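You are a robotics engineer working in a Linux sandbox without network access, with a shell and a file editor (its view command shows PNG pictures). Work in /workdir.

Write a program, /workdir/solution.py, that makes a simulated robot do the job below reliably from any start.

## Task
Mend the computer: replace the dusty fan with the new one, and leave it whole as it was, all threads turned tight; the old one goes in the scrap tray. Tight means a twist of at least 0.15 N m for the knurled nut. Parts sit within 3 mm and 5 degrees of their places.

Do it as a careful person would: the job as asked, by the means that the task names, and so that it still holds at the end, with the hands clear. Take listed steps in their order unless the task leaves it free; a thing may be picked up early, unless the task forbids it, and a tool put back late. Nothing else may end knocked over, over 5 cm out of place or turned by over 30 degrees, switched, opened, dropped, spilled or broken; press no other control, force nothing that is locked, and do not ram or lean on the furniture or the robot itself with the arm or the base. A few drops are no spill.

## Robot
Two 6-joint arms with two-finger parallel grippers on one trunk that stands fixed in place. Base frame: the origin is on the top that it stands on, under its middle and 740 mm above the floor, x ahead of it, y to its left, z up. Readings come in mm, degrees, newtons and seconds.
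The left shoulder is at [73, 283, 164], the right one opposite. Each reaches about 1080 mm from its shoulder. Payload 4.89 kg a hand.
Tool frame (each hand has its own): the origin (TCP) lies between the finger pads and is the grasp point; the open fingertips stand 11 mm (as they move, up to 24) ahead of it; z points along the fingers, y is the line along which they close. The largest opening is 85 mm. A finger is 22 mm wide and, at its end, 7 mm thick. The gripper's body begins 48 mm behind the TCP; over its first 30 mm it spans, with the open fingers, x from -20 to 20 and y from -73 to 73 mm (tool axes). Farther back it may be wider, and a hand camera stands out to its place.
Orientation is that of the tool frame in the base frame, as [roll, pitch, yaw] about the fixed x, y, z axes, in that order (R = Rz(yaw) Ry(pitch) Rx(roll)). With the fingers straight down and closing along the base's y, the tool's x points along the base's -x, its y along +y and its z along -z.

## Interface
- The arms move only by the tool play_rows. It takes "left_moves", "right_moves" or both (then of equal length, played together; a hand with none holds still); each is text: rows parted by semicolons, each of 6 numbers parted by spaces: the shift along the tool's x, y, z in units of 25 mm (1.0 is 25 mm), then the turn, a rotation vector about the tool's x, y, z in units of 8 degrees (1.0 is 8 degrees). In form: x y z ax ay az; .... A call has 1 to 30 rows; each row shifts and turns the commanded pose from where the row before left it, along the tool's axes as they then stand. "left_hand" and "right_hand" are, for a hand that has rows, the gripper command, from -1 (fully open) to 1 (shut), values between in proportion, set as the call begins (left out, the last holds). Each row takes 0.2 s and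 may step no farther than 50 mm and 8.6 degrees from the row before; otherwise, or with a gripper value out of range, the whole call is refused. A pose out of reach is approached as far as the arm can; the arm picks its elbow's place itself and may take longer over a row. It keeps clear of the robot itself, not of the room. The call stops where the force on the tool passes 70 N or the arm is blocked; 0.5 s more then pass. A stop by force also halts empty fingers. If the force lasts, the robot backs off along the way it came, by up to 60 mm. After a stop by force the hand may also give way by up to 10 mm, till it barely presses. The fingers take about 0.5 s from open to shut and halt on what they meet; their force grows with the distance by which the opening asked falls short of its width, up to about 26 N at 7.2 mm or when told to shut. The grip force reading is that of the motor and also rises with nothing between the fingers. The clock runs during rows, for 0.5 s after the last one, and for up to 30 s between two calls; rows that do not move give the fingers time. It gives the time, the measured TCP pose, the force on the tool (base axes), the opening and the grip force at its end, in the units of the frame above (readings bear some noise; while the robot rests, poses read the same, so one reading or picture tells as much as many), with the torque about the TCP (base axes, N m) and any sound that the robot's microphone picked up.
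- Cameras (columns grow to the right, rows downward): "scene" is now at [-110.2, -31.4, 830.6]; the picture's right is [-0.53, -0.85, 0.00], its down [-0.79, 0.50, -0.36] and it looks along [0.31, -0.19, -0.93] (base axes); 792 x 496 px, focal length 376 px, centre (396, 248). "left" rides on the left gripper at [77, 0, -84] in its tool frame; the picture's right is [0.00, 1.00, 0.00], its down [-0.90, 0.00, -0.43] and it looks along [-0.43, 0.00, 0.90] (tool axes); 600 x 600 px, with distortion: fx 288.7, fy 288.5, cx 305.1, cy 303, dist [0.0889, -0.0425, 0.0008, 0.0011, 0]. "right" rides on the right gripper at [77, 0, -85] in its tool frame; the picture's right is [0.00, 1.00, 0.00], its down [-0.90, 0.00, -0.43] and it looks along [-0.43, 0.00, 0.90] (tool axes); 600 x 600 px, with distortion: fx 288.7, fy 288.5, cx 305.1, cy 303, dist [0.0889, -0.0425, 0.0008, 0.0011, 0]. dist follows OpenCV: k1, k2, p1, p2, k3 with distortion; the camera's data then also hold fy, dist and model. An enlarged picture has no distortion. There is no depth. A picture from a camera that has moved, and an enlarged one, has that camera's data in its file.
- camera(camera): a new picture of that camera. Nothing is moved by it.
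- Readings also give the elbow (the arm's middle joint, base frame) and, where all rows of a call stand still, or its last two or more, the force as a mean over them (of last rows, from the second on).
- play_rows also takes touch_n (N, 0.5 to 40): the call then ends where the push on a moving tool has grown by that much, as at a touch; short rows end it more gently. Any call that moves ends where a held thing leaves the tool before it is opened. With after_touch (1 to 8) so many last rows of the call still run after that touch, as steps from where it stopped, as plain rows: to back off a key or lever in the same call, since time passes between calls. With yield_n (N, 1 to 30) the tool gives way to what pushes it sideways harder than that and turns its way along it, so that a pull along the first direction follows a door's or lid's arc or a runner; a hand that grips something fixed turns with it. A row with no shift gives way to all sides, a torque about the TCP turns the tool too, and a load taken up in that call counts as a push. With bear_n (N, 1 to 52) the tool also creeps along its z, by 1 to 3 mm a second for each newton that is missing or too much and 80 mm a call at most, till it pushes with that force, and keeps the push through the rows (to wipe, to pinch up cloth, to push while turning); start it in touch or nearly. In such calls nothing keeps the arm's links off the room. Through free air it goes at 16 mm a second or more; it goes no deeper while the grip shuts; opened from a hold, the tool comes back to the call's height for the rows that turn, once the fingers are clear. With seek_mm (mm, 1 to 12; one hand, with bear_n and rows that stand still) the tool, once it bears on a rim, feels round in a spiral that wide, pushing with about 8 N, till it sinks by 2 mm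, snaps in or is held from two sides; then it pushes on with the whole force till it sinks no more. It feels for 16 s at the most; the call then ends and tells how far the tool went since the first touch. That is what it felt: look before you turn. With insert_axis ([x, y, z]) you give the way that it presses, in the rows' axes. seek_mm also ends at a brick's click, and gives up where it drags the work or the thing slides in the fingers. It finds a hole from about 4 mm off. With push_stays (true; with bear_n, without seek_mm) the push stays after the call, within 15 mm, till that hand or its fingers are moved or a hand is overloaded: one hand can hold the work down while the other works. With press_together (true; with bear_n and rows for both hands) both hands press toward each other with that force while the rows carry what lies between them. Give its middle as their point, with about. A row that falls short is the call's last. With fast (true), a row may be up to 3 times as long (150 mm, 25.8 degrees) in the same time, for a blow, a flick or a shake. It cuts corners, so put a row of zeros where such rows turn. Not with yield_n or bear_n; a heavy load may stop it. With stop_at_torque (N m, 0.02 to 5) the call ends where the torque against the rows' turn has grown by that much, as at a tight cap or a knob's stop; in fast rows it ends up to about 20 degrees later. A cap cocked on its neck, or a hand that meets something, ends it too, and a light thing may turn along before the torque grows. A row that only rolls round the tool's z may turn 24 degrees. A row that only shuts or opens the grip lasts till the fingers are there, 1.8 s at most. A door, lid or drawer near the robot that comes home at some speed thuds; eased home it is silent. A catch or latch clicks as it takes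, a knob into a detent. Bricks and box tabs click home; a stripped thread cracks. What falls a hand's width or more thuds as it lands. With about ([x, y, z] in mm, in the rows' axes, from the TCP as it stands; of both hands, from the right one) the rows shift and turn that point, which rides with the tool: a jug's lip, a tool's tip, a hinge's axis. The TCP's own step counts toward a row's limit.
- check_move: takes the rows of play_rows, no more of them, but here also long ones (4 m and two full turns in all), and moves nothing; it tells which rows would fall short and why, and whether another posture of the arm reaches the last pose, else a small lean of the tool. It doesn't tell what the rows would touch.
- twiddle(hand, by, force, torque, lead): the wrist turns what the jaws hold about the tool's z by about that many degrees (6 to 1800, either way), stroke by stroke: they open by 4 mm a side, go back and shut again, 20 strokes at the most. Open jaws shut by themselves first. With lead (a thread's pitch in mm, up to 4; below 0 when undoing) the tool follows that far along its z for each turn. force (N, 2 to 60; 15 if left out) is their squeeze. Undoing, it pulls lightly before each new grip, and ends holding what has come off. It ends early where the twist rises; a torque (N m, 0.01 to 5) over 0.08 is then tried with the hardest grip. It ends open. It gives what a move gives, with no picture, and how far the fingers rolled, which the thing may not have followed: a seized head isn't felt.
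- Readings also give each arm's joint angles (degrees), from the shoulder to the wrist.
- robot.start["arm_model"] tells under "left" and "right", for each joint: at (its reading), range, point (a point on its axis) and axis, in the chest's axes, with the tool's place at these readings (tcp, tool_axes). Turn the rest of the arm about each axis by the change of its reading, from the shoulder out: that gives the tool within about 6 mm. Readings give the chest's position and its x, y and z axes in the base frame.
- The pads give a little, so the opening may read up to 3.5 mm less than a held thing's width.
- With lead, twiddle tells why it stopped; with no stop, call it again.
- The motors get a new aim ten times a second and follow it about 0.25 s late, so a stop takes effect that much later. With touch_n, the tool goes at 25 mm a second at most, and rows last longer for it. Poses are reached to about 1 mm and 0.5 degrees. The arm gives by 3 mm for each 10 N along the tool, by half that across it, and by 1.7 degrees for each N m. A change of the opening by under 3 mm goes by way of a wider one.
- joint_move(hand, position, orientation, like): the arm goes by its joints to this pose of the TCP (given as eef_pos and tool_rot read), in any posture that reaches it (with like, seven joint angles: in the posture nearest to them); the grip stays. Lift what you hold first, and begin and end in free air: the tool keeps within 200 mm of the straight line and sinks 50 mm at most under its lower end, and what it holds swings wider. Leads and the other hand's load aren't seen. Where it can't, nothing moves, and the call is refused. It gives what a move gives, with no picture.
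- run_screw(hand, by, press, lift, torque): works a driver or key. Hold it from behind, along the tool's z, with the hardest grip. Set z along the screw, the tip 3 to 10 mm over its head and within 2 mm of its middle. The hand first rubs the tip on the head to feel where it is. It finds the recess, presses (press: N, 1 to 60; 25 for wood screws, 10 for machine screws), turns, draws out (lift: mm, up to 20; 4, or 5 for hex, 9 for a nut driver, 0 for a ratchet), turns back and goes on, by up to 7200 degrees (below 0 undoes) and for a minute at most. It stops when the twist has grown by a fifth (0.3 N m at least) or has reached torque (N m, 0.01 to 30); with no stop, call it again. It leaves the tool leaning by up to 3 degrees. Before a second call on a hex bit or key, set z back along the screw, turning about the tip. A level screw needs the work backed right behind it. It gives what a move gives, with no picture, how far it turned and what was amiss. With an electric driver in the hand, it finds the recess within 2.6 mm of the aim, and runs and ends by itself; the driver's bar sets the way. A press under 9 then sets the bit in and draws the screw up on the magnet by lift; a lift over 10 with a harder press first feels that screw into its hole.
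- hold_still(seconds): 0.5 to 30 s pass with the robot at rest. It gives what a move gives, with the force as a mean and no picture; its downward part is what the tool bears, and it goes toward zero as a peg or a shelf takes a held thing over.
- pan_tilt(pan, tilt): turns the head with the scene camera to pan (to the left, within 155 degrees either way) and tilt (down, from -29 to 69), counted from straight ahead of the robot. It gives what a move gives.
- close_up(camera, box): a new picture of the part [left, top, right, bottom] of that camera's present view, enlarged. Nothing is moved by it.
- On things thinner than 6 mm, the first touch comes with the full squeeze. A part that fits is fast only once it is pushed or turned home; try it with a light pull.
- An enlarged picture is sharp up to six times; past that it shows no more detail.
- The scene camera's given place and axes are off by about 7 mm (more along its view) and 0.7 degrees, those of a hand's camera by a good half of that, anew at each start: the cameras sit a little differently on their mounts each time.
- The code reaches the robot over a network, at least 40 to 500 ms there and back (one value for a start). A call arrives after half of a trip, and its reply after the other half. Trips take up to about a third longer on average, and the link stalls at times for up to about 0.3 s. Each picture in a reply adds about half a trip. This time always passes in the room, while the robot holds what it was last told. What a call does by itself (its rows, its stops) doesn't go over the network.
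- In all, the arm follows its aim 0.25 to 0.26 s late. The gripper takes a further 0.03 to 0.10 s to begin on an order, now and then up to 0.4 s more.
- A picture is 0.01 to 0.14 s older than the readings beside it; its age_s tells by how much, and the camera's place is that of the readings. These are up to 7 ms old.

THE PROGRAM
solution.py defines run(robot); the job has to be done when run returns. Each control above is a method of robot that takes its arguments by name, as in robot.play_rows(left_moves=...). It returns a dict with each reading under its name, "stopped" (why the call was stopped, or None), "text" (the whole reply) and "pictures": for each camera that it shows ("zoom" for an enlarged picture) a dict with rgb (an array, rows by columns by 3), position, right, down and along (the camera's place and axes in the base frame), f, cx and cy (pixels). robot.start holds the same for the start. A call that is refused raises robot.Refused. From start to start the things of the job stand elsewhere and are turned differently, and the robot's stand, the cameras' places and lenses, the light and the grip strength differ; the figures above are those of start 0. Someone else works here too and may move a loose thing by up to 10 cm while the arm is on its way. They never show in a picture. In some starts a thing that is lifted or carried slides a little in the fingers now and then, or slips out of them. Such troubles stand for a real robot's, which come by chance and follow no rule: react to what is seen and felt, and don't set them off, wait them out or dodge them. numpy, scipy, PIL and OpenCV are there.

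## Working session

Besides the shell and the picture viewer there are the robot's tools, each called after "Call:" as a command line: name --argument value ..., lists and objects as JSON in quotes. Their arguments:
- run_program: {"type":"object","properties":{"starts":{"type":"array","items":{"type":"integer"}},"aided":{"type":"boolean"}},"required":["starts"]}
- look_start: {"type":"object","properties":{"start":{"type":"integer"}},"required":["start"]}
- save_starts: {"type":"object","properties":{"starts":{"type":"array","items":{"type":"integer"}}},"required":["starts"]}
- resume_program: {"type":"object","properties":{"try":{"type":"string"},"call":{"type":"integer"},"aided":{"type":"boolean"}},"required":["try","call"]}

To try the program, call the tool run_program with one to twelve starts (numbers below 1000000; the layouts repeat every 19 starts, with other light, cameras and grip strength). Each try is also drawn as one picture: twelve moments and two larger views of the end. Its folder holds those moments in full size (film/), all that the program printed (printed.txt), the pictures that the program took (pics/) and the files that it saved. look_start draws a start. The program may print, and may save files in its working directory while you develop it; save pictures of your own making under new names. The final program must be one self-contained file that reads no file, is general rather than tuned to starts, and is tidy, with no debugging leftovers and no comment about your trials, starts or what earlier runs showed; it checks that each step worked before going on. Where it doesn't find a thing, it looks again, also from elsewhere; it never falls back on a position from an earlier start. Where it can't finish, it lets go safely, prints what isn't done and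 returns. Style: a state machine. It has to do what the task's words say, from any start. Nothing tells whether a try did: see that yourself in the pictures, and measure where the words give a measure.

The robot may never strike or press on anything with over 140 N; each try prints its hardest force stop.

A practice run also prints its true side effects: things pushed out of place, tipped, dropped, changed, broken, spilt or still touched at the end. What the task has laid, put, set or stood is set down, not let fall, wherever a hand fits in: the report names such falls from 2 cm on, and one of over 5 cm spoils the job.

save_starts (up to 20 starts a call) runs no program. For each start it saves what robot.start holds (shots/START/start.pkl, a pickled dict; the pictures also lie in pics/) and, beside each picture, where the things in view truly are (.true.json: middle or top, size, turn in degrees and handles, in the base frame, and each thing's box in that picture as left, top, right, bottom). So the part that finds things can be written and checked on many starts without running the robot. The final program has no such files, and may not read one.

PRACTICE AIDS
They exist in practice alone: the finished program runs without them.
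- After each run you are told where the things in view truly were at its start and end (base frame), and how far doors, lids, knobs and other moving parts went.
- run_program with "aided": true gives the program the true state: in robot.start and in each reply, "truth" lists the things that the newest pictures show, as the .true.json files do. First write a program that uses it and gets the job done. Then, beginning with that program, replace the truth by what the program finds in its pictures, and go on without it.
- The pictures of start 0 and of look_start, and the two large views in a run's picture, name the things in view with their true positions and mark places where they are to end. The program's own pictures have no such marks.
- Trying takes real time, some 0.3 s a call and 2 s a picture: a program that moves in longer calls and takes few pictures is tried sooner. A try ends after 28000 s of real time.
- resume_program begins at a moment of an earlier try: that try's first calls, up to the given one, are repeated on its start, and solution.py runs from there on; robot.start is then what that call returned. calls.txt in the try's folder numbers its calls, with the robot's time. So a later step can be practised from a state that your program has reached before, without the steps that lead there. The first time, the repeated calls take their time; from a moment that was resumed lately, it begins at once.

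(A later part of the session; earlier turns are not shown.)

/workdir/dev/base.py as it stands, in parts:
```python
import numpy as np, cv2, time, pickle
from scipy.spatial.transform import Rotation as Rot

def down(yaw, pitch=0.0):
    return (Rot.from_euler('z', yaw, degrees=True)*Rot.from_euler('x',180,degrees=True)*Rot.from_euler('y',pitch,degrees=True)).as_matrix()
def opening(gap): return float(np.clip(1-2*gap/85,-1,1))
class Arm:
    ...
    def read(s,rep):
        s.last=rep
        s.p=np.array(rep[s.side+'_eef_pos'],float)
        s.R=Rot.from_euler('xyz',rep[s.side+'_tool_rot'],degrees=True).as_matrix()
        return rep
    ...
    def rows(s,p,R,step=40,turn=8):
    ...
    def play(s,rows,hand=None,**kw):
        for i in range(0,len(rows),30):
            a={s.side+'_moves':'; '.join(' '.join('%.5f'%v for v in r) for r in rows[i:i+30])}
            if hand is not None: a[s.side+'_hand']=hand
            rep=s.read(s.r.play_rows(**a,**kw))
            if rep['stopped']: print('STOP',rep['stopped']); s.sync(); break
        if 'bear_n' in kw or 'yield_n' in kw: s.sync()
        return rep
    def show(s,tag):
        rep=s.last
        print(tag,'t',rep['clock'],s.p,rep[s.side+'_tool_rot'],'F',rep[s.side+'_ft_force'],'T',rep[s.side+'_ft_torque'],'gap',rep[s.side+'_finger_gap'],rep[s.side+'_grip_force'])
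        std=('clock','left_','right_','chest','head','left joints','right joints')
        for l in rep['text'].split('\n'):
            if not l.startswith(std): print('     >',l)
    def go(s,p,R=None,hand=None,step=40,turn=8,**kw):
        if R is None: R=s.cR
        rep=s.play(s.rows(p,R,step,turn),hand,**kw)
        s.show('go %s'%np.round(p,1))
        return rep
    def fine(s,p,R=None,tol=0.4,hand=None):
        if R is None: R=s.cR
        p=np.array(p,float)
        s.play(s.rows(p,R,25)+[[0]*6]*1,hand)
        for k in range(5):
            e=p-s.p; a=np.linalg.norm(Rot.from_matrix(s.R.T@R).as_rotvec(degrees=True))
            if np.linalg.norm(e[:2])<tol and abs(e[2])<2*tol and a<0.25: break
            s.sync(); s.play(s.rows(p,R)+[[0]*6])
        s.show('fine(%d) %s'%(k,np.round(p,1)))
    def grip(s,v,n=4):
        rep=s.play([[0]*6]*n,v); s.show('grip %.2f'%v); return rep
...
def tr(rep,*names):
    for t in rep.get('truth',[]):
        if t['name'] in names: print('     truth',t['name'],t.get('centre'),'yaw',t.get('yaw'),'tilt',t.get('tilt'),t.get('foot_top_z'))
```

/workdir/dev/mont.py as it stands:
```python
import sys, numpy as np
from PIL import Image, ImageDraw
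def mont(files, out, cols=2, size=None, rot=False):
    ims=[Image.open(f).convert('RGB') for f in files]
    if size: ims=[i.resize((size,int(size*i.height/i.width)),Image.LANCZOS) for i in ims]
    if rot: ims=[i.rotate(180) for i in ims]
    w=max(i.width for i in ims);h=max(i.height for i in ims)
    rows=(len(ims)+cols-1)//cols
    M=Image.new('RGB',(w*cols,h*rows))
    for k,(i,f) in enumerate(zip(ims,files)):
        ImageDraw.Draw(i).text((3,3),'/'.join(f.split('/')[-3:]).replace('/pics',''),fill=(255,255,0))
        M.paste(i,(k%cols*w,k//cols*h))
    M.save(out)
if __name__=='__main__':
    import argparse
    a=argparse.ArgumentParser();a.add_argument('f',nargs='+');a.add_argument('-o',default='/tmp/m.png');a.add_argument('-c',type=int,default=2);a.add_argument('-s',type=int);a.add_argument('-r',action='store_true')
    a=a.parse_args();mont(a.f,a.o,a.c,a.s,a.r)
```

```bash
cd /workdir; ls -la --time-style=full-iso runs runs/004_start9; ls dev; d=runs/004_start9; python3 dev/mont.py $(ls $d/pics/*_left.png | tail -n +2) -c 3 -o /tmp/b.png
```

```text
runs:
total 20
drwxr-xr-x 5 agent agent 4096 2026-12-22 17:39:06.816411385 +0000 .
drwxr-xr-x 7 agent agent 4096 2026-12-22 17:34:03.176425021 +0000 ..
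drwxr-xr-x 4 agent agent 4096 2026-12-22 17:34:35.880423552 +0000 002_start9
drwxr-xr-x 4 agent agent 4096 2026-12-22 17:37:21.300416123 +0000 003_start9
drwxr-xr-x 4 agent agent 4096 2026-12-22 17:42:52.172401264 +0000 004_start9

runs/004_start9:
total 1584
drwxr-xr-x 4 agent agent    4096 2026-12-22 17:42:52.172401264 +0000 .
drwxr-xr-x 5 agent agent    4096 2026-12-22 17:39:06.816411385 +0000 ..
-rw-r--r-- 1 agent agent     794 1970-01-01 00:00:00.000000000 +0000 calls.txt
drwxr-xr-x 2 agent agent    4096 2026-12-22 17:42:52.160401265 +0000 film
-rw-r--r-- 1 agent agent 1587334 1970-01-01 00:00:00.000000000 +0000 film.png
drwxr-xr-x 2 agent agent    4096 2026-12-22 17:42:32.421845413 +0000 pics
-rw-r--r-- 1 agent agent    6253 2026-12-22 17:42:32.436402151 +0000 printed.txt
-rw-r--r-- 1 agent agent    3616 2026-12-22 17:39:06.824468659 +0000 solution.py
base.py
mont.py
```

View /tmp/b.png

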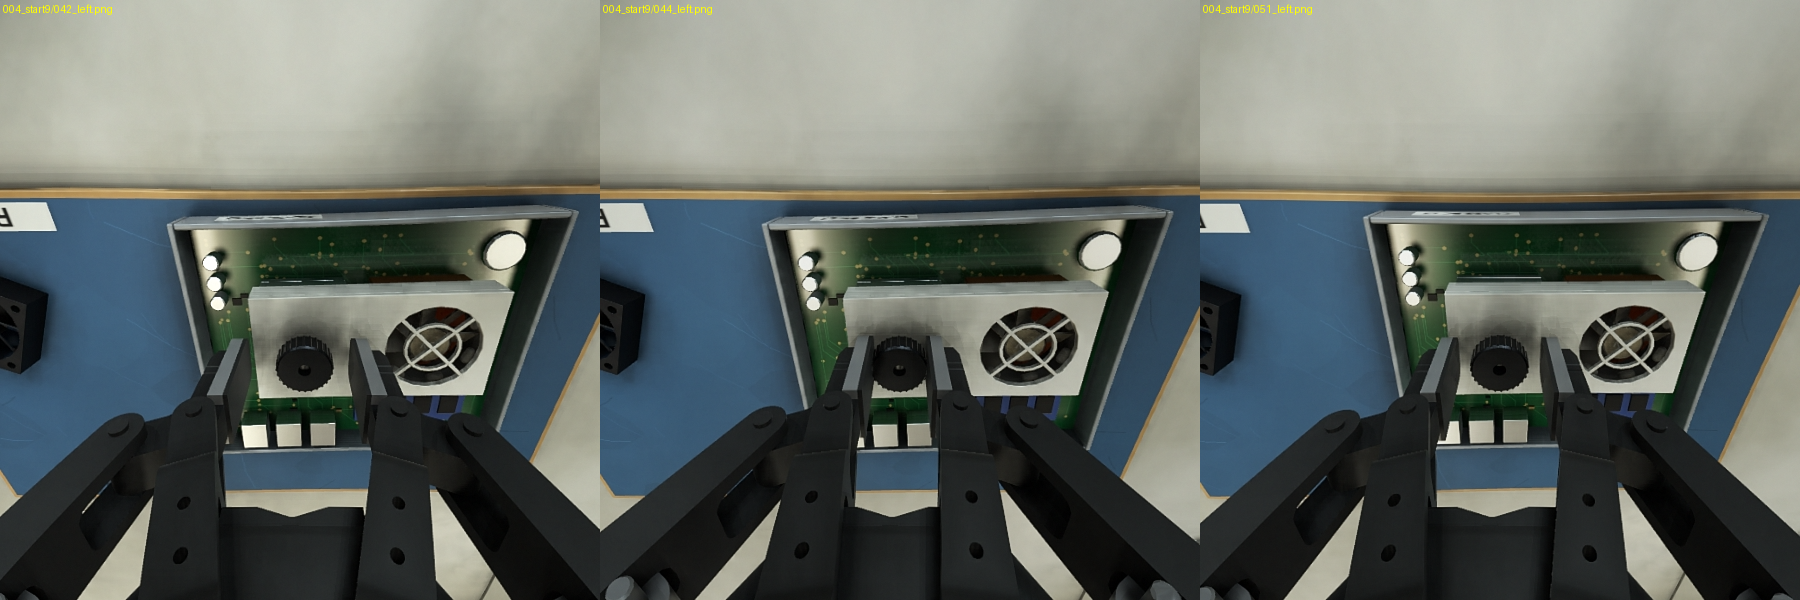

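```bash
cd /workdir; cat dev/base.py > solution.py; cat >> solution.py <<'EOF'
np.set_printoptions(suppress=True,precision=2)
def run(robot):
    L=Arm(robot,'left')
    t0=time.time()
    P=np.array([246,100,150.]); R=down(180)
    def mv(p,R=R,z=0,step=40):
        L.play(L.rows(p,R,step)+[[0]*6]*z)
    def pr(tag,ref):
        print(tag,'err',L.p-ref,Rot.from_matrix(L.R@R.T).as_rotvec(degrees=True),L.last['clock'],round(time.time()-t0,1))
    mv([350,200,340]); mv(P); pr('first',P)
    for off in ([0,0,15],[8,8,15],[-8,-8,15]):
        for k in range(2):
            L.play(L.rows(P+off,R)+L.rows(P,R,5)); pr('from %s'%off,P)
    for k in range(1,5):
        mv(P-[0,0,5*k],step=2.5); pr('down',P-[0,0,5*k])
    mv(P); pr('back',P)
    for ax in range(3):
        for s in (1,2,3,4,5,4,3,2,1,0):
            d=np.zeros(3); d[ax]=0.4*s
            mv(P+d); pr('ax%d %.1f'%(ax,d[ax]),P)
    for s in (1,2,3,4,3,2,1,0):
        mv(P,Rot.from_rotvec([0.2*s,0,0],degrees=True).as_matrix()@R); pr('rx %.1f'%(0.2*s),P)
    for n in (-7,13,-13,7):
        L.play([[0,0,0,0,0,2.99*np.sign(n)]]*abs(n)); L.show('roll'); print(time.time()-t0)
EOF
```

```text
(no output)
```

Call:
run_program --starts '[9]' --aided true

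```text
start 9: the program ran to its end; ended at 57 s after 55 calls; force stops 0; side effects: none; picture: runs/005_start9/film.png
truly, at the start (base frame, mm): fan middle [246.0, -76.0, 18.0], turned 154.0 degrees; air duct middle [246.0, 132.0, 46.0], turned -90.0 degrees; knurled nut middle [246.0, 100.0, 60.0], turned -90.0 degrees; dusty fan middle [246.0, 160.0, 43.0], turned -90.0 degrees; scrap tray top [266.0, -231.0, 4.0], turned -90.0 degrees; computer leaflet middle [606.0, 515.0, 133.0], turned -90.0 degrees; vice jaw middle [840.0, 199.0, 130.0], slid to -0.0 (shut 0.0, open 80.0); vice screw bar middle [840.0, 124.0, 106.0], turned to 0.0 degrees (shut 0.0, open 200.0); red patch lead middle [370.0, 530.0, 2.0]; scrap tray middle [266.0, -231.0, 13.0], turned -90.0 degrees
truly, at the end (base frame, mm): fan middle [246.0, -76.0, 18.0], turned 154.0 degrees; air duct middle [246.0, 132.0, 46.0], turned -90.0 degrees; knurled nut middle [246.0, 100.0, 60.0], turned -90.0 degrees; dusty fan middle [246.0, 160.0, 43.0], turned -90.0 degrees; scrap tray top [266.0, -231.0, 4.0], turned -90.0 degrees; class computer middle [264.0, 130.0, 37.0], turned -90.0 degrees; repair board middle [299.0, 70.0, 5.0], turned -90.0 degrees; scrap tray middle [266.0, -231.0, 13.0], turned -90.0 degrees; vice screw bar middle [840.0, 124.0, 106.0], turned to 0.0 degrees (shut 0.0, open 200.0); red banana plug middle [220.0, 510.0, 6.0], turned 94.0 degrees
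truly, parts that move: vice jaw slides from 0 (shut) to 80 (open) mm: -0 at the start, -0 to -0 on the way, -0 at the end; vice screw bar turns from 0 (shut) to 200 (open) degrees: 0 at the start, 0 to 0 on the way, 0 at the end
-0.3 -1.4] [-0.  0.  0.] 20.5 17.2
ax0 2.0 err [ 2.3 -0.2 -1.3] [-0.  0.  0.] 21.2 17.8
ax0 1.6 err [ 1.2 -0.5 -0.4] [-0.  0.  0.] 22.0 18.4
ax0 1.2 err [ 0.7 -0.5 -0.7] [-0.  0.  0.] 22.8 19.6
ax0 0.8 err [ 0.7 -0.5 -0.6] [-0.  0.  0.] 23.5 20.2
ax0 0.4 err [-0.4 -0.5 -0.9] [-0.  0.  0.] 24.3 20.8
ax0 0.0 err [-0.4 -0.5 -0.9] [-0.  0.  0.] 25.1 21.4
ax1 0.4 err [-0.4 -0.5 -0.9] [-0.  0.  0.] 25.8 21.9
ax1 0.8 err [-0.5  0.3 -0.9] [-0.  0.  0.] 26.6 22.5
ax1 1.2 err [-0.5  1.4 -1.1] [-0.  0.  0.] 27.4 23.2
ax1 1.6 err [-0.6  2.6 -1. ] [-0.  0.  0.] 28.2 24.4
ax1 2.0 err [-0.5  2.5 -1. ] [-0.  0.  0.] 28.9 24.9
ax1 1.6 err [-0.4  1.5 -0.8] [-0.  0.  0.] 29.7 25.5
ax1 1.2 err [-0.5  1.5 -0.9] [-0.  0.  0.] 30.5 26.1
ax1 0.8 err [-1.2  0.1  0.1] [-0.  0.  0.] 31.2 26.6
ax1 0.4 err [-1.4  0.4 -1.1] [-0.  0.  0.] 32.0 27.3
ax1 0.0 err [-0.2 -0.5 -1. ] [-0.  0.  0.] 32.8 27.8
ax2 0.4 err [-1.4 -0.7 -1. ] [-0.  0.  0.] 33.5 29.1
ax2 0.8 err [-1.  -0.8  0. ] [-0.  0.  0.] 34.3 29.7
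ax2 1.2 err [-1.2 -0.6  0.8] [-0.  0.  0.] 35.1 30.3
ax2 1.6 err [-1.1 -0.6  0.8] [-0.  0.  0.] 35.8 31.0
ax2 2.0 err [-1.1 -0.6  0.8] [-0.  0.  0.] 36.6 31.5
ax2 1.6 err [-1.2 -0.8 -0.1] [-0.  0.  0.] 37.4 32.2
ax2 1.2 err [-0.3 -0.6  0.1] [-0.  0.  0.] 38.1 33.0
ax2 0.8 err [-1.1 -0.9 -0.3] [-0.  0.  0.] 39.1 34.4
ax2 0.4 err [-1.1 -0.9 -0.2] [-0.  0.  0.] 39.9 35.0
ax2 0.0 err [-1.1 -0.9 -0.2] [-0.  0.  0.] 40.7 35.5
rx 0.2 err [-0.6  0.  -1.3] [-0.  0.  0.] 41.4 36.1
rx 0.4 err [-1.3  0.4 -1.2] [ 0.5 -0.  -0. ] 42.2 36.7
rx 0.6 err [-1.3  0.4 -1.3] [ 0.5 -0.  -0. ] 43.0 37.2
rx 0.8 err [-1.3  0.4 -1.3] [ 0.5 -0.  -0. ] 43.7 37.8
rx 0.6 err [-1.3  0.4 -1.3] [ 0.5 -0.  -0. ] 44.5 39.0
rx 0.4 err [-1.  -0.7 -1.2] [ 0.5 -0.  -0. ] 45.2 39.6
rx 0.2 err [-0.2 -0.5 -1.2] [ 0.5  0.1 -0. ] 46.0 40.2
rx 0.0 err [-0.2 -0.5 -1.2] [-0.  0.  0.] 46.8 40.7
roll t 48.5 [246.3 100.  148.6] [179.9, 0.1, -42.9] F [0.0, -0.5, -0.6] T [0.0, 0.01, -0.02] gap 84.9 0.0
     > left hand out of reach, approached as far as the arm can: row 6 (row 6: joint 6 at its end (1 is at the shoulder); short by 1.0 mm and 7.0 degrees)
42.0039005279541
roll t 51.7 [246.1  99.7 148.1] [179.7, 0.3, 5.6] F [0.2, -0.2, -0.5] T [-0.01, 0.01, 0.03] gap 84.9 0.1
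44.182435750961304
roll t 54.9 [246.5 100.5 148.9] [-180.0, 0.0, -43.1] F [-0.1, -0.5, 0.0] T [0.01, 0.02, 0.03] gap 84.9 0.1
47.09316110610962
roll t 56.8 [245.6 100.4 149.2] [-179.7, 0.1, 149.2] F [-0.6, 0.8, -0.5] T [0.02, 0.01, -0.04] gap 84.9 0.0
48.50224208831787
```

```bash
cd /workdir; d=$(ls -d runs/* | tail -1); head -n 45 $d/printed.txt
```

```text
first err [ 0.9  2.  -2. ] [ 0.2 -0.   0. ] 3.7 2.8
from [0, 0, 15] err [ 0.6 -0.5 -0.8] [-0.  0.  0.] 5.1 3.8
from [0, 0, 15] err [ 1.2 -0.8  1.2] [-0.  0.  0.] 6.5 5.7
from [8, 8, 15] err [ 0.2  0.5 -1.4] [-0.  0.  0.] 8.0 6.8
from [8, 8, 15] err [-0.9 -1.3 -0.1] [-0.  0.  0.] 9.6 7.9
from [-8, -8, 15] err [-0.7 -0.6 -1.1] [-0.  0.  0.] 11.2 9.0
from [-8, -8, 15] err [-0.6  0.9 -1.4] [-0.  0.  0.] 12.7 10.8
down err [-0.7  1.1 -0.6] [-0.  0.  0.] 13.7 11.5
down err [-0.7  0.1 -0.7] [-0.  0.  0.] 14.7 12.3
down err [-0.5 -0.1 -0.1] [-0.  0.  0.] 15.7 13.0
down err [-0.6 -0.2 -1. ] [-0.  0.  0.] 16.7 13.6
back err [ 0.6 -0.7 -1.1] [-0.1 -0.   0. ] 17.4 14.9
ax0 0.4 err [ 1.4  0.5 -1.3] [-0.  0.  0.] 18.2 15.5
ax0 0.8 err [ 1.4  0.5 -1.3] [-0.  0.  0.] 18.9 16.1
ax0 1.2 err [ 1.4 -0.7 -1.5] [-0.  0.  0.] 19.7 16.7
ax0 1.6 err [ 1.3 -0.3 -1.4] [-0.  0.  0.] 20.5 17.2
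ax0 2.0 err [ 2.3 -0.2 -1.3] [-0.  0.  0.] 21.2 17.8
ax0 1.6 err [ 1.2 -0.5 -0.4] [-0.  0.  0.] 22.0 18.4
ax0 1.2 err [ 0.7 -0.5 -0.7] [-0.  0.  0.] 22.8 19.6
ax0 0.8 err [ 0.7 -0.5 -0.6] [-0.  0.  0.] 23.5 20.2
ax0 0.4 err [-0.4 -0.5 -0.9] [-0.  0.  0.] 24.3 20.8
ax0 0.0 err [-0.4 -0.5 -0.9] [-0.  0.  0.] 25.1 21.4
ax1 0.4 err [-0.4 -0.5 -0.9] [-0.  0.  0.] 25.8 21.9
ax1 0.8 err [-0.5  0.3 -0.9] [-0.  0.  0.] 26.6 22.5
ax1 1.2 err [-0.5  1.4 -1.1] [-0.  0.  0.] 27.4 23.2
ax1 1.6 err [-0.6  2.6 -1. ] [-0.  0.  0.] 28.2 24.4
ax1 2.0 err [-0.5  2.5 -1. ] [-0.  0.  0.] 28.9 24.9
ax1 1.6 err [-0.4  1.5 -0.8] [-0.  0.  0.] 29.7 25.5
ax1 1.2 err [-0.5  1.5 -0.9] [-0.  0.  0.] 30.5 26.1
ax1 0.8 err [-1.2  0.1  0.1] [-0.  0.  0.] 31.2 26.6
ax1 0.4 err [-1.4  0.4 -1.1] [-0.  0.  0.] 32.0 27.3
ax1 0.0 err [-0.2 -0.5 -1. ] [-0.  0.  0.] 32.8 27.8
ax2 0.4 err [-1.4 -0.7 -1. ] [-0.  0.  0.] 33.5 29.1
ax2 0.8 err [-1.  -0.8  0. ] [-0.  0.  0.] 34.3 29.7
ax2 1.2 err [-1.2 -0.6  0.8] [-0.  0.  0.] 35.1 30.3
ax2 1.6 err [-1.1 -0.6  0.8] [-0.  0.  0.] 35.8 31.0
ax2 2.0 err [-1.1 -0.6  0.8] [-0.  0.  0.] 36.6 31.5
ax2 1.6 err [-1.2 -0.8 -0.1] [-0.  0.  0.] 37.4 32.2
ax2 1.2 err [-0.3 -0.6  0.1] [-0.  0.  0.] 38.1 33.0
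ax2 0.8 err [-1.1 -0.9 -0.3] [-0.  0.  0.] 39.1 34.4
ax2 0.4 err [-1.1 -0.9 -0.2] [-0.  0.  0.] 39.9 35.0
ax2 0.0 err [-1.1 -0.9 -0.2] [-0.  0.  0.] 40.7 35.5
rx 0.2 err [-0.6  0.  -1.3] [-0.  0.  0.] 41.4 36.1
rx 0.4 err [-1.3  0.4 -1.2] [ 0.5 -0.  -0. ] 42.2 36.7
rx 0.6 err [-1.3  0.4 -1.3] [ 0.5 -0.  -0. ] 43.0 37.2
```

```bash
cd /workdir; python3 - <<'EOF'
s=open('dev/base.py').read()
s=s.replace("import numpy as np, cv2, time, pickle","import numpy as np, cv2, time, pickle\nnp.set_printoptions(suppress=True,precision=2)")
a=s.index("    def fine("); b=s.index("    def grip(")
s=s[:a]+'''    def fine(s,p,R=None,tol=0.6,hand=None):
        if R is None: R=s.cR
        p=np.array(p,float)
        s.play(s.rows(p,R,25),hand)
        for k in range(6):
            e=p-s.p
            if np.linalg.norm(e[:2])<tol and abs(e[2])<1.0: break
            s.play(s.rows(s.cp+0.6*e,R))
        s.show('fine(%d) %s cmd %s'%(k,np.round(p,1),s.cp))
    def roll(s,deg,hand=None,**kw):
        n=int(np.ceil(abs(deg)/23.9))
        s.cR=s.cR@Rot.from_euler('z',deg,degrees=True).as_matrix()
        return s.play([[0,0,0,0,0,deg/n/8]]*n,hand,**kw)
    def j6(s): return s.last[s.side+'_joint angles'][6]
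'''+s[b:]
s+='''
def truth(rep,name):
    return [t for t in rep['truth'] if t['name']==name and 'centre' in t][0]
def zoom(robot,L,X,half):
    c=L.R.T@(np.array(X,float)-L.p)-[77,0,-84]
    al=c@[-0.43,0,0.903];u=305+288.7*c[1]/al;v=303+288.7*(c@[-0.903,0,-0.43])/al;h=max(50,288.7*half/al)
    return robot.close_up(camera='left',box=[int(max(0,u-h)),int(max(0,v-h)),int(min(600,u+h)),int(min(600,v+h))])
'''
open('dev/base.py','w').write(s)
EOF
cat dev/base.py > solution.py; cat >> solution.py <<'EOF'
def run(robot):
    L=Arm(robot,'left')
    t0=time.time()
    L.go([350,200,340],down(180))
    D=np.array([246,132,53.]); N=np.array([246,100,0.])
    for yaw,z in ((180,130),(90,110),(10,120),(180,110),(270,110),(310,120),(180,110)):
        L.go([246,132,z],down(yaw)); L.play([[0]*6])
        zoom(robot,L,D,70)
    L.fine(N+[0,0,110],down(180),hand=opening(42))
    L.roll(L.j6()+150)
    L.fine(N+[0,0,79.5])
    z=79.5
    for k in range(20):
        L.grip(1,2)
        L.roll(-300); L.show('stroke %d'%k)
        P=L.cp.copy()
        r=L.go(P+[0,0,7],step=1,touch_n=3)
        tr(r,'knurled nut','air duct')
        if not r['stopped']: break
        z+=300/360
        L.play(L.rows(P+[0,0,300/360],L.cR)+[[0]*6],hand=opening(40))
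        L.roll(300); L.show('back'); print('real',time.time()-t0)
    L.go(N+[0,0,105]); L.roll(L.j6()-40)
    L.go(N+[0,0,105],down(180))
    robot.camera(camera='left'); r=zoom(robot,L,L.p-[0,0,20],30); tr(r,'knurled nut')
EOF
```

```text
(no output)
```

Call:
run_program --starts '[9]' --aided true

```text
start 9: the program ran to its end; ended at 124 s after 76 calls; force stops 0; side effects: pc nut is still touched; picture: runs/006_start9/film.png
truly, at the start (base frame, mm): fan middle [246.0, -76.0, 18.0], turned 154.0 degrees; air duct middle [246.0, 132.0, 46.0], turned -90.0 degrees; knurled nut middle [246.0, 100.0, 60.0], turned -90.0 degrees; dusty fan middle [246.0, 160.0, 43.0], turned -90.0 degrees; scrap tray top [266.0, -231.0, 4.0], turned -90.0 degrees; computer leaflet middle [606.0, 515.0, 133.0], turned -90.0 degrees; vice jaw middle [840.0, 199.0, 130.0], slid to -0.0 (shut 0.0, open 80.0); vice screw bar middle [840.0, 124.0, 106.0], turned to 0.0 degrees (shut 0.0, open 200.0); red patch lead middle [370.0, 530.0, 2.0]; scrap tray middle [266.0, -231.0, 13.0], turned -90.0 degrees
truly, at the end (base frame, mm): fan middle [246.0, -76.0, 18.0], turned 154.0 degrees; air duct middle [247.0, 132.0, 46.0], turned -89.0 degrees; knurled nut middle [246.0, 99.0, 81.0], turned -16.0 degrees; dusty fan middle [247.0, 160.0, 43.0], turned -89.0 degrees; scrap tray top [266.0, -231.0, 4.0], turned -90.0 degrees; class computer middle [265.0, 130.0, 37.0], turned -90.0 degrees; repair board middle [299.0, 70.0, 5.0], turned -90.0 degrees; scrap tray middle [266.0, -231.0, 13.0], turned -90.0 degrees; red banana plug middle [220.0, 510.0, 6.0], turned 94.0 degrees; vice screw bar middle [840.0, 124.0, 106.0], turned to 0.0 degrees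 (shut 0.0, open 200.0)
truly, parts that move: vice jaw slides from 0 (shut) to 80 (open) mm: -0 at the start, -0 to -0 on the way, -0 at the end; vice screw bar turns from 0 (shut) to 200 (open) degrees: 0 at the start, 0 to 0 on the way, 0 at the end
in row 3 (left hand): the force on the tool changed by as much as was asked; the commanded pose now lies on the row's line, as far along as the tool got
go [246.8 100.7  93. ] t 100.0 [246.2 101.2  86.7] [-179.8, 0.5, -68.0] F [-0.7, 3.0, 1.9] T [0.01, 0.06, -0.03] gap 23.7 44.1
     > stopped in row 3 (left hand): the force on the tool changed by as much as was asked; the commanded pose now lies on the row's line, as far along as the tool got
     truth air duct [247.0, 133.0, 46.0] yaw -89.0 tilt 0 [39.0, 53.0]
     truth knurled nut [247.0, 100.0, 65.0] yaw -143.0 tilt 0 [58.0, 72.0]
back t 104.3 [245.8 100.   86.4] [180.0, 0.2, -8.9] F [0.1, 0.0, -0.2] T [0.03, 0.02, 0.04] gap 40.1 0.1
real 132.89602613449097
grip 1.00 t 105.5 [245.9 100.4  86.5] [-179.9, 0.1, -8.3] F [0.7, 2.4, 0.5] T [0.02, -0.01, -0.02] gap 24.1 43.9
stroke 7 t 108.7 [246.9 100.9  86.8] [179.9, 0.5, -68.0] F [-1.8, 7.0, 1.0] T [0.21, 0.02, -0.03] gap 24.1 43.7
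STOP stopped in row 4 (left hand): the force on the tool changed by as much as was asked; the commanded pose now lies on the row's line, as far along as the tool got
go [246.8 100.7  93.8] t 110.0 [246.6 100.5  88.2] [179.8, 0.5, -67.8] F [0.3, 2.8, 1.1] T [0.07, 0.0, -0.01] gap 24.1 44.3
     > stopped in row 4 (left hand): the force on the tool changed by as much as was asked; the commanded pose now lies on the row's line, as far along as the tool got
     truth air duct [247.0, 132.0, 46.0] yaw -89.0 tilt 0 [39.0, 53.0]
     truth knurled nut [247.0, 100.0, 66.0] yaw 157.0 tilt 0 [59.0, 74.0]
back t 114.7 [246.5  99.5  88.6] [-180.0, 0.1, -8.6] F [-0.2, -0.7, 0.5] T [0.01, 0.02, -0.01] gap 40.3 0.1
real 147.03662037849426
grip 1.00 t 115.9 [246.6  99.8  88.7] [-180.0, 0.1, -8.6] F [-0.6, -0.1, 0.1] T [0.04, 0.01, -0.01] gap 24.0 43.9
stroke 8 t 119.1 [246.8  99.9  88.7] [-180.0, 0.0, -68.3] F [0.5, 0.6, 3.3] T [0.0, 0.04, 0.0] gap 24.0 44.2
go [246.8 100.7  94.7] t 121.0 [246.8  99.6  95.1] [-180.0, 0.0, -68.4] F [0.2, 0.1, -0.9] T [0.01, -0.04, 0.0] gap 24.0 43.7
     truth air duct [247.0, 132.0, 46.0] yaw -89.0 tilt 0 [39.0, 53.0]
     truth knurled nut [247.0, 100.0, 71.0] yaw 96.0 tilt 0 [64.0, 78.0]
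go [246. 100. 105.] t 121.8 [246.7  98.6 105.1] [-180.0, 0.0, -68.4] F [0.1, -0.4, -0.8] T [0.0, -0.01, -0.04] gap 24.0 44.2
go [246. 100. 105.] t 124.1 [245.6  99.6 104.6] [-179.4, 0.5, 179.6] F [0.7, -0.2, -0.1] T [-0.04, -0.02, 0.01] gap 24.0 43.8
     truth knurled nut [246.0, 99.0, 81.0] yaw -16.0 tilt 1 [74.0, 88.0]
```

```bash
cd /workdir; d=$(ls -d runs/* | tail -1); grep -v "STOP\|stopped in" $d/printed.txt | cut -c1-170 | head -n 70; tail -3 $d/calls.txt
```

```text
go [350 200 340] t 2.1 [348.9 201.2 338.2] [180.0, 0.1, -180.0] F [1.1, 1.5, -0.7] T [-0.02, 0.01, -0.02] gap 84.9 0.0
go [246 132 130] t 4.1 [245.3 134.8 129.6] [179.9, 0.0, -180.0] F [0.5, -1.1, -0.6] T [-0.03, -0.02, -0.02] gap 84.9 0.1
go [246 132 110] t 7.9 [245.6 131.9 110.2] [-179.8, -0.2, 89.6] F [0.4, 0.4, -1.2] T [-0.02, 0.01, 0.02] gap 84.9 0.0
go [246 132 120] t 11.3 [245.  132.  119.5] [-179.9, -0.1, 9.8] F [-0.2, -0.5, 0.2] T [-0.01, 0.02, 0.0] gap 84.9 0.1
go [246 132 110] t 17.2 [245.8 132.5 108.2] [179.9, -0.1, -179.9] F [0.2, 0.2, 0.0] T [-0.05, -0.03, -0.02] gap 84.9 0.0
go [246 132 110] t 21.2 [245.4 131.9 108.7] [179.8, -0.1, -89.7] F [-0.5, 0.1, 0.8] T [-0.02, 0.0, -0.02] gap 84.9 0.1
go [246 132 120] t 23.8 [245.3 132.2 118.4] [179.9, 0.1, -49.9] F [-0.1, -0.3, 0.3] T [-0.05, 0.01, 0.06] gap 84.9 0.0
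go [246 132 110] t 28.7 [245.5 132.  108.2] [180.0, 0.0, 179.7] F [-0.1, -0.4, 0.3] T [0.02, -0.03, -0.01] gap 84.9 0.1
fine(2) [246. 100. 110.] cmd [246.66 100.72 111.8 ] t 32.1 [246.3 100.1 110.2] [-180.0, 0.0, 179.9] F [-0.8, 2.2, -0.3] T [-0.06, -0.01, -0.02] gap 42.3 0.1
fine(1) [246.  100.   79.5] cmd [246.78 100.66  81.  ] t 36.2 [245.6 100.   79.3] [179.7, 0.1, -8.5] F [-0.1, 0.1, 0.1] T [-0.04, 0.04, 0.0] gap 42.3 0.1
grip 1.00 t 37.4 [245.3 100.1  79.4] [179.9, 0.1, -8.5] F [-1.3, -3.4, 0.5] T [-0.02, 0.05, -0.02] gap 24.9 43.4
stroke 0 t 40.5 [245.8 100.6  79.7] [-179.8, 0.0, -68.3] F [1.0, -3.4, 2.9] T [-0.1, -0.03, -0.04] gap 24.2 43.4
go [246.8 100.7  88. ] t 41.7 [245.8 100.6  79.7] [-179.8, 0.0, -68.5] F [0.0, 1.0, 0.1] T [-0.03, 0.02, 0.02] gap 24.2 43.6
     truth air duct [246.0, 132.0, 46.0] yaw -90.0 tilt 0 [39.0, 53.0]
     truth knurled nut [246.0, 100.0, 61.0] yaw -149.0 tilt 0 [54.0, 68.0]
back t 45.9 [247.4 100.8  82.2] [-180.0, -0.1, -8.6] F [0.6, 0.2, -1.0] T [0.02, -0.01, 0.0] gap 39.9 0.0
real 51.56144690513611
grip 1.00 t 47.0 [247.5 100.2  82.7] [179.8, -0.1, -8.5] F [-0.8, -3.8, 0.5] T [-0.04, -0.05, 0.0] gap 24.0 43.4
stroke 1 t 50.2 [246.6  99.2  83.5] [179.8, -0.4, -68.3] F [-1.9, -7.0, 1.3] T [-0.14, -0.05, -0.02] gap 24.0 44.0
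go [246.8 100.7  88.8] t 51.1 [246.4  99.5  83.5] [179.9, -0.4, -68.0] F [0.8, -4.9, -0.3] T [-0.04, -0.05, -0.01] gap 24.0 44.0
     truth air duct [246.0, 133.0, 46.0] yaw -90.0 tilt 0 [39.0, 53.0]
     truth knurled nut [246.0, 101.0, 61.0] yaw 154.0 tilt 0 [54.0, 68.0]
back t 55.3 [247.9 101.2  82.3] [179.8, 0.0, -8.6] F [-0.6, -0.2, -0.9] T [-0.04, -0.02, -0.02] gap 40.4 0.0
real 66.69535946846008
grip 1.00 t 56.4 [247.7 100.4  82.3] [179.7, 0.1, -8.6] F [-0.1, -2.6, -0.1] T [0.0, -0.01, -0.04] gap 24.6 44.3
stroke 2 t 59.6 [247.7 100.5  83. ] [179.8, -0.3, -68.2] F [-2.3, -8.5, 1.1] T [-0.12, 0.02, -0.01] gap 24.6 43.9
go [246.8 100.7  89.7] t 60.6 [247.6 100.6  83. ] [179.8, -0.3, -68.0] F [-0.1, -3.2, 0.4] T [-0.05, 0.06, 0.02] gap 24.6 43.4
     truth air duct [247.0, 134.0, 46.0] yaw -90.0 tilt 0 [39.0, 53.0]
     truth knurled nut [247.0, 102.0, 62.0] yaw 96.0 tilt 0 [55.0, 69.0]
back t 65.4 [246.7 102.1  82.2] [-179.9, 0.2, -8.5] F [0.2, 1.1, 0.2] T [0.02, -0.02, 0.0] gap 40.4 0.0
real 81.60794615745544
grip 1.00 t 66.6 [246.7 102.2  82.2] [-179.9, 0.2, -8.5] F [-0.2, 0.7, 0.2] T [0.06, -0.03, 0.02] gap 23.9 44.2
stroke 3 t 69.7 [246.6 102.6  82.7] [180.0, 0.1, -68.1] F [-3.8, -0.7, 0.6] T [0.02, -0.04, -0.02] gap 23.9 43.8
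go [246.8 100.7  90.5] t 70.8 [246.6 102.6  82.7] [-179.9, 0.1, -68.0] F [-0.7, 0.5, 0.6] T [-0.01, 0.02, 0.0] gap 23.9 44.2
     truth air duct [247.0, 135.0, 46.0] yaw -90.0 tilt 0 [39.0, 53.0]
     truth knurled nut [247.0, 102.0, 63.0] yaw 36.0 tilt 0 [56.0, 70.0]
back t 74.9 [246.1 100.9  83.4] [179.9, 0.1, -8.6] F [0.1, 0.3, 1.0] T [-0.01, 0.01, 0.0] gap 40.0 0.1
real 93.82598567008972
grip 1.00 t 76.2 [246.  101.7  83.4] [-179.8, 0.2, -8.5] F [0.2, 4.0, 0.7] T [0.07, 0.0, 0.01] gap 23.9 43.5
stroke 4 t 79.4 [246.4 101.7  84.2] [179.8, 0.2, -68.6] F [-3.4, 3.2, 0.6] T [0.03, -0.03, 0.0] gap 23.9 44.4
go [246.8 100.7  91.3] t 80.6 [246.8 101.3  84.2] [179.9, 0.2, -68.5] F [0.3, -0.6, 0.8] T [0.04, 0.0, 0.02] gap 23.9 43.2
     truth air duct [247.0, 134.0, 46.0] yaw -90.0 tilt 0 [39.0, 53.0]
     truth knurled nut [247.0, 101.0, 63.0] yaw -24.0 tilt 0 [56.0, 71.0]
back t 84.7 [247.   99.9  85.4] [-179.9, 0.2, -8.7] F [0.2, -0.6, 0.4] T [0.01, 0.02, -0.01] gap 40.3 0.1
real 107.81064128875732
grip 1.00 t 85.9 [247.1 101.   85.4] [-179.7, 0.2, -8.6] F [-0.1, 3.8, 0.5] T [0.08, -0.03, 0.0] gap 24.3 43.6
stroke 5 t 89.0 [247.4 100.   85.8] [179.9, 0.1, -68.3] F [3.9, 0.5, 0.6] T [-0.05, -0.02, -0.01] gap 24.3 43.9
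go [246.8 100.7  92.2] t 90.0 [247.4  99.9  85.8] [179.9, 0.1, -68.1] F [0.3, -0.2, -0.4] T [0.01, -0.01, 0.0] gap 24.3 43.7
     truth air duct [247.0, 133.0, 46.0] yaw -89.0 tilt 0 [39.0, 53.0]
     truth knurled nut [247.0, 100.0, 64.0] yaw -83.0 tilt 0 [57.0, 71.0]
back t 94.6 [245.9 100.6  85.8] [180.0, 0.0, -8.9] F [0.5, 0.3, -0.5] T [-0.03, 0.0, 0.0] gap 40.2 0.0
real 120.4827208518982
grip 1.00 t 95.7 [245.8 100.6  85.9] [180.0, 0.0, -8.5] F [-0.6, 1.1, 0.6] T [0.02, 0.0, 0.04] gap 23.7 43.2
stroke 6 t 98.9 [246.2 101.3  86.7] [-179.8, 0.3, -68.3] F [0.9, 7.7, 3.9] T [0.21, 0.04, 0.03] gap 23.7 43.6
go [246.8 100.7  93. ] t 100.0 [246.2 101.2  86.7] [-179.8, 0.5, -68.0] F [-0.7, 3.0, 1.9] T [0.01, 0.06, -0.03] gap 23.7 44.1
     truth air duct [247.0, 133.0, 46.0] yaw -89.0 tilt 0 [39.0, 53.0]
     truth knurled nut [247.0, 100.0, 65.0] yaw -143.0 tilt 0 [58.0, 72.0]
back t 104.3 [245.8 100.   86.4] [180.0, 0.2, -8.9] F [0.1, 0.0, -0.2] T [0.03, 0.02, 0.04] gap 40.1 0.1
real 132.89602613449097
grip 1.00 t 105.5 [245.9 100.4  86.5] [-179.9, 0.1, -8.3] F [0.7, 2.4, 0.5] T [0.02, -0.01, -0.02] gap 24.1 43.9
stroke 7 t 108.7 [246.9 100.9  86.8] [179.9, 0.5, -68.0] F [-1.8, 7.0, 1.0] T [0.21, 0.02, -0.03] gap 24.1 43.7
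go [246.8 100.7  93.8] t 110.0 [246.6 100.5  88.2] [179.8, 0.5, -67.8] F [0.3, 2.8, 1.1] T [0.07, 0.0, -0.01] gap 24.1 44.3
     truth air duct [247.0, 132.0, 46.0] yaw -89.0 tilt 0 [39.0, 53.0]
     truth knurled nut [247.0, 100.0, 66.0] yaw 157.0 tilt 0 [59.0, 74.0]
back t 114.7 [246.5  99.5  88.6] [-180.0, 0.1, -8.6] F [-0.2, -0.7, 0.5] T [0.01, 0.02, -0.01] gap 40.3 0.1
real 147.03662037849426
grip 1.00 t 115.9 [246.6  99.8  88.7] [-180.0, 0.1, -8.6] F [-0.6, -0.1, 0.1] T [0.04, 0.01, -0.01] gap 24.0 43.9
stroke 8 t 119.1 [246.8  99.9  88.7] [-180.0, 0.0, -68.3] F [0.5, 0.6, 3.3] T [0.0, 0.04, 0.0] gap 24.0 44.2
go [246.8 100.7  94.7] t 121.0 [246.8  99.6  95.1] [-180.0, 0.0, -68.4] F [0.2, 0.1, -0.9] T [0.01, -0.04, 0.0] gap 24.0 43.7
     truth air duct [247.0, 132.0, 46.0] yaw -89.0 tilt 0 [39.0, 53.0]
74 124.1 s play_rows
75 124.2 s camera
76 124.3 s close_up
```

```bash
cd /workdir; d=runs/006_start9; python3 dev/mont.py $(ls $d/pics/*.png | tail -n +4) -c 3 -o /tmp/b.png; ls $d/pics; cat $d/pics/*zoom.json | head -c 700
```

```text
000_left.json
000_left.png
000_right.json
000_right.png
000_scene.json
000_scene.png
004_zoom.json
004_zoom.png
008_zoom.json
008_zoom.png
011_zoom.json
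011_zoom.png
015_zoom.json
015_zoom.png
018_zoom.json
018_zoom.png
022_zoom.json
022_zoom.png
026_zoom.json
026_zoom.png
095_left.json
095_left.png
096_zoom.json
096_zoom.png
{"position": [169.2, 133.5, 215.2], "right": [0.0003, 1.0, -0.0015], "down": [0.9032, 0.0003, 0.4292], "along": [0.4292, -0.0016, -0.9032], "f": 772.1, "cx": 313.4, "cy": 298.9, "age_s": 0.038}{"position": [246.8, 207.1, 195.8], "right": [1.0, -0.003, -0.0036], "down": [-0.0012, -0.9035, 0.4285], "along": [-0.0046, -0.4285, -0.9035], "f": 700.5, "cx": 299.3, "cy": 264.1, "age_s": 0.043}{"position": [321.4, 143.9, 205.2], "right": [0.1729, -0.9849, -0.0015], "down": [-0.8894, -0.1568, 0.4293], "along": [-0.4231, -0.0729, -0.9031], "f": 731.6, "cx": 300.5, "cy": 284.3, "age_s": 0.04}{"position": [169.7, 131.3, 193.7], "right": [0.0016, 1.0, 0.0003], "down": [0.9041, -0.0016, 0.4273], "along": 
```

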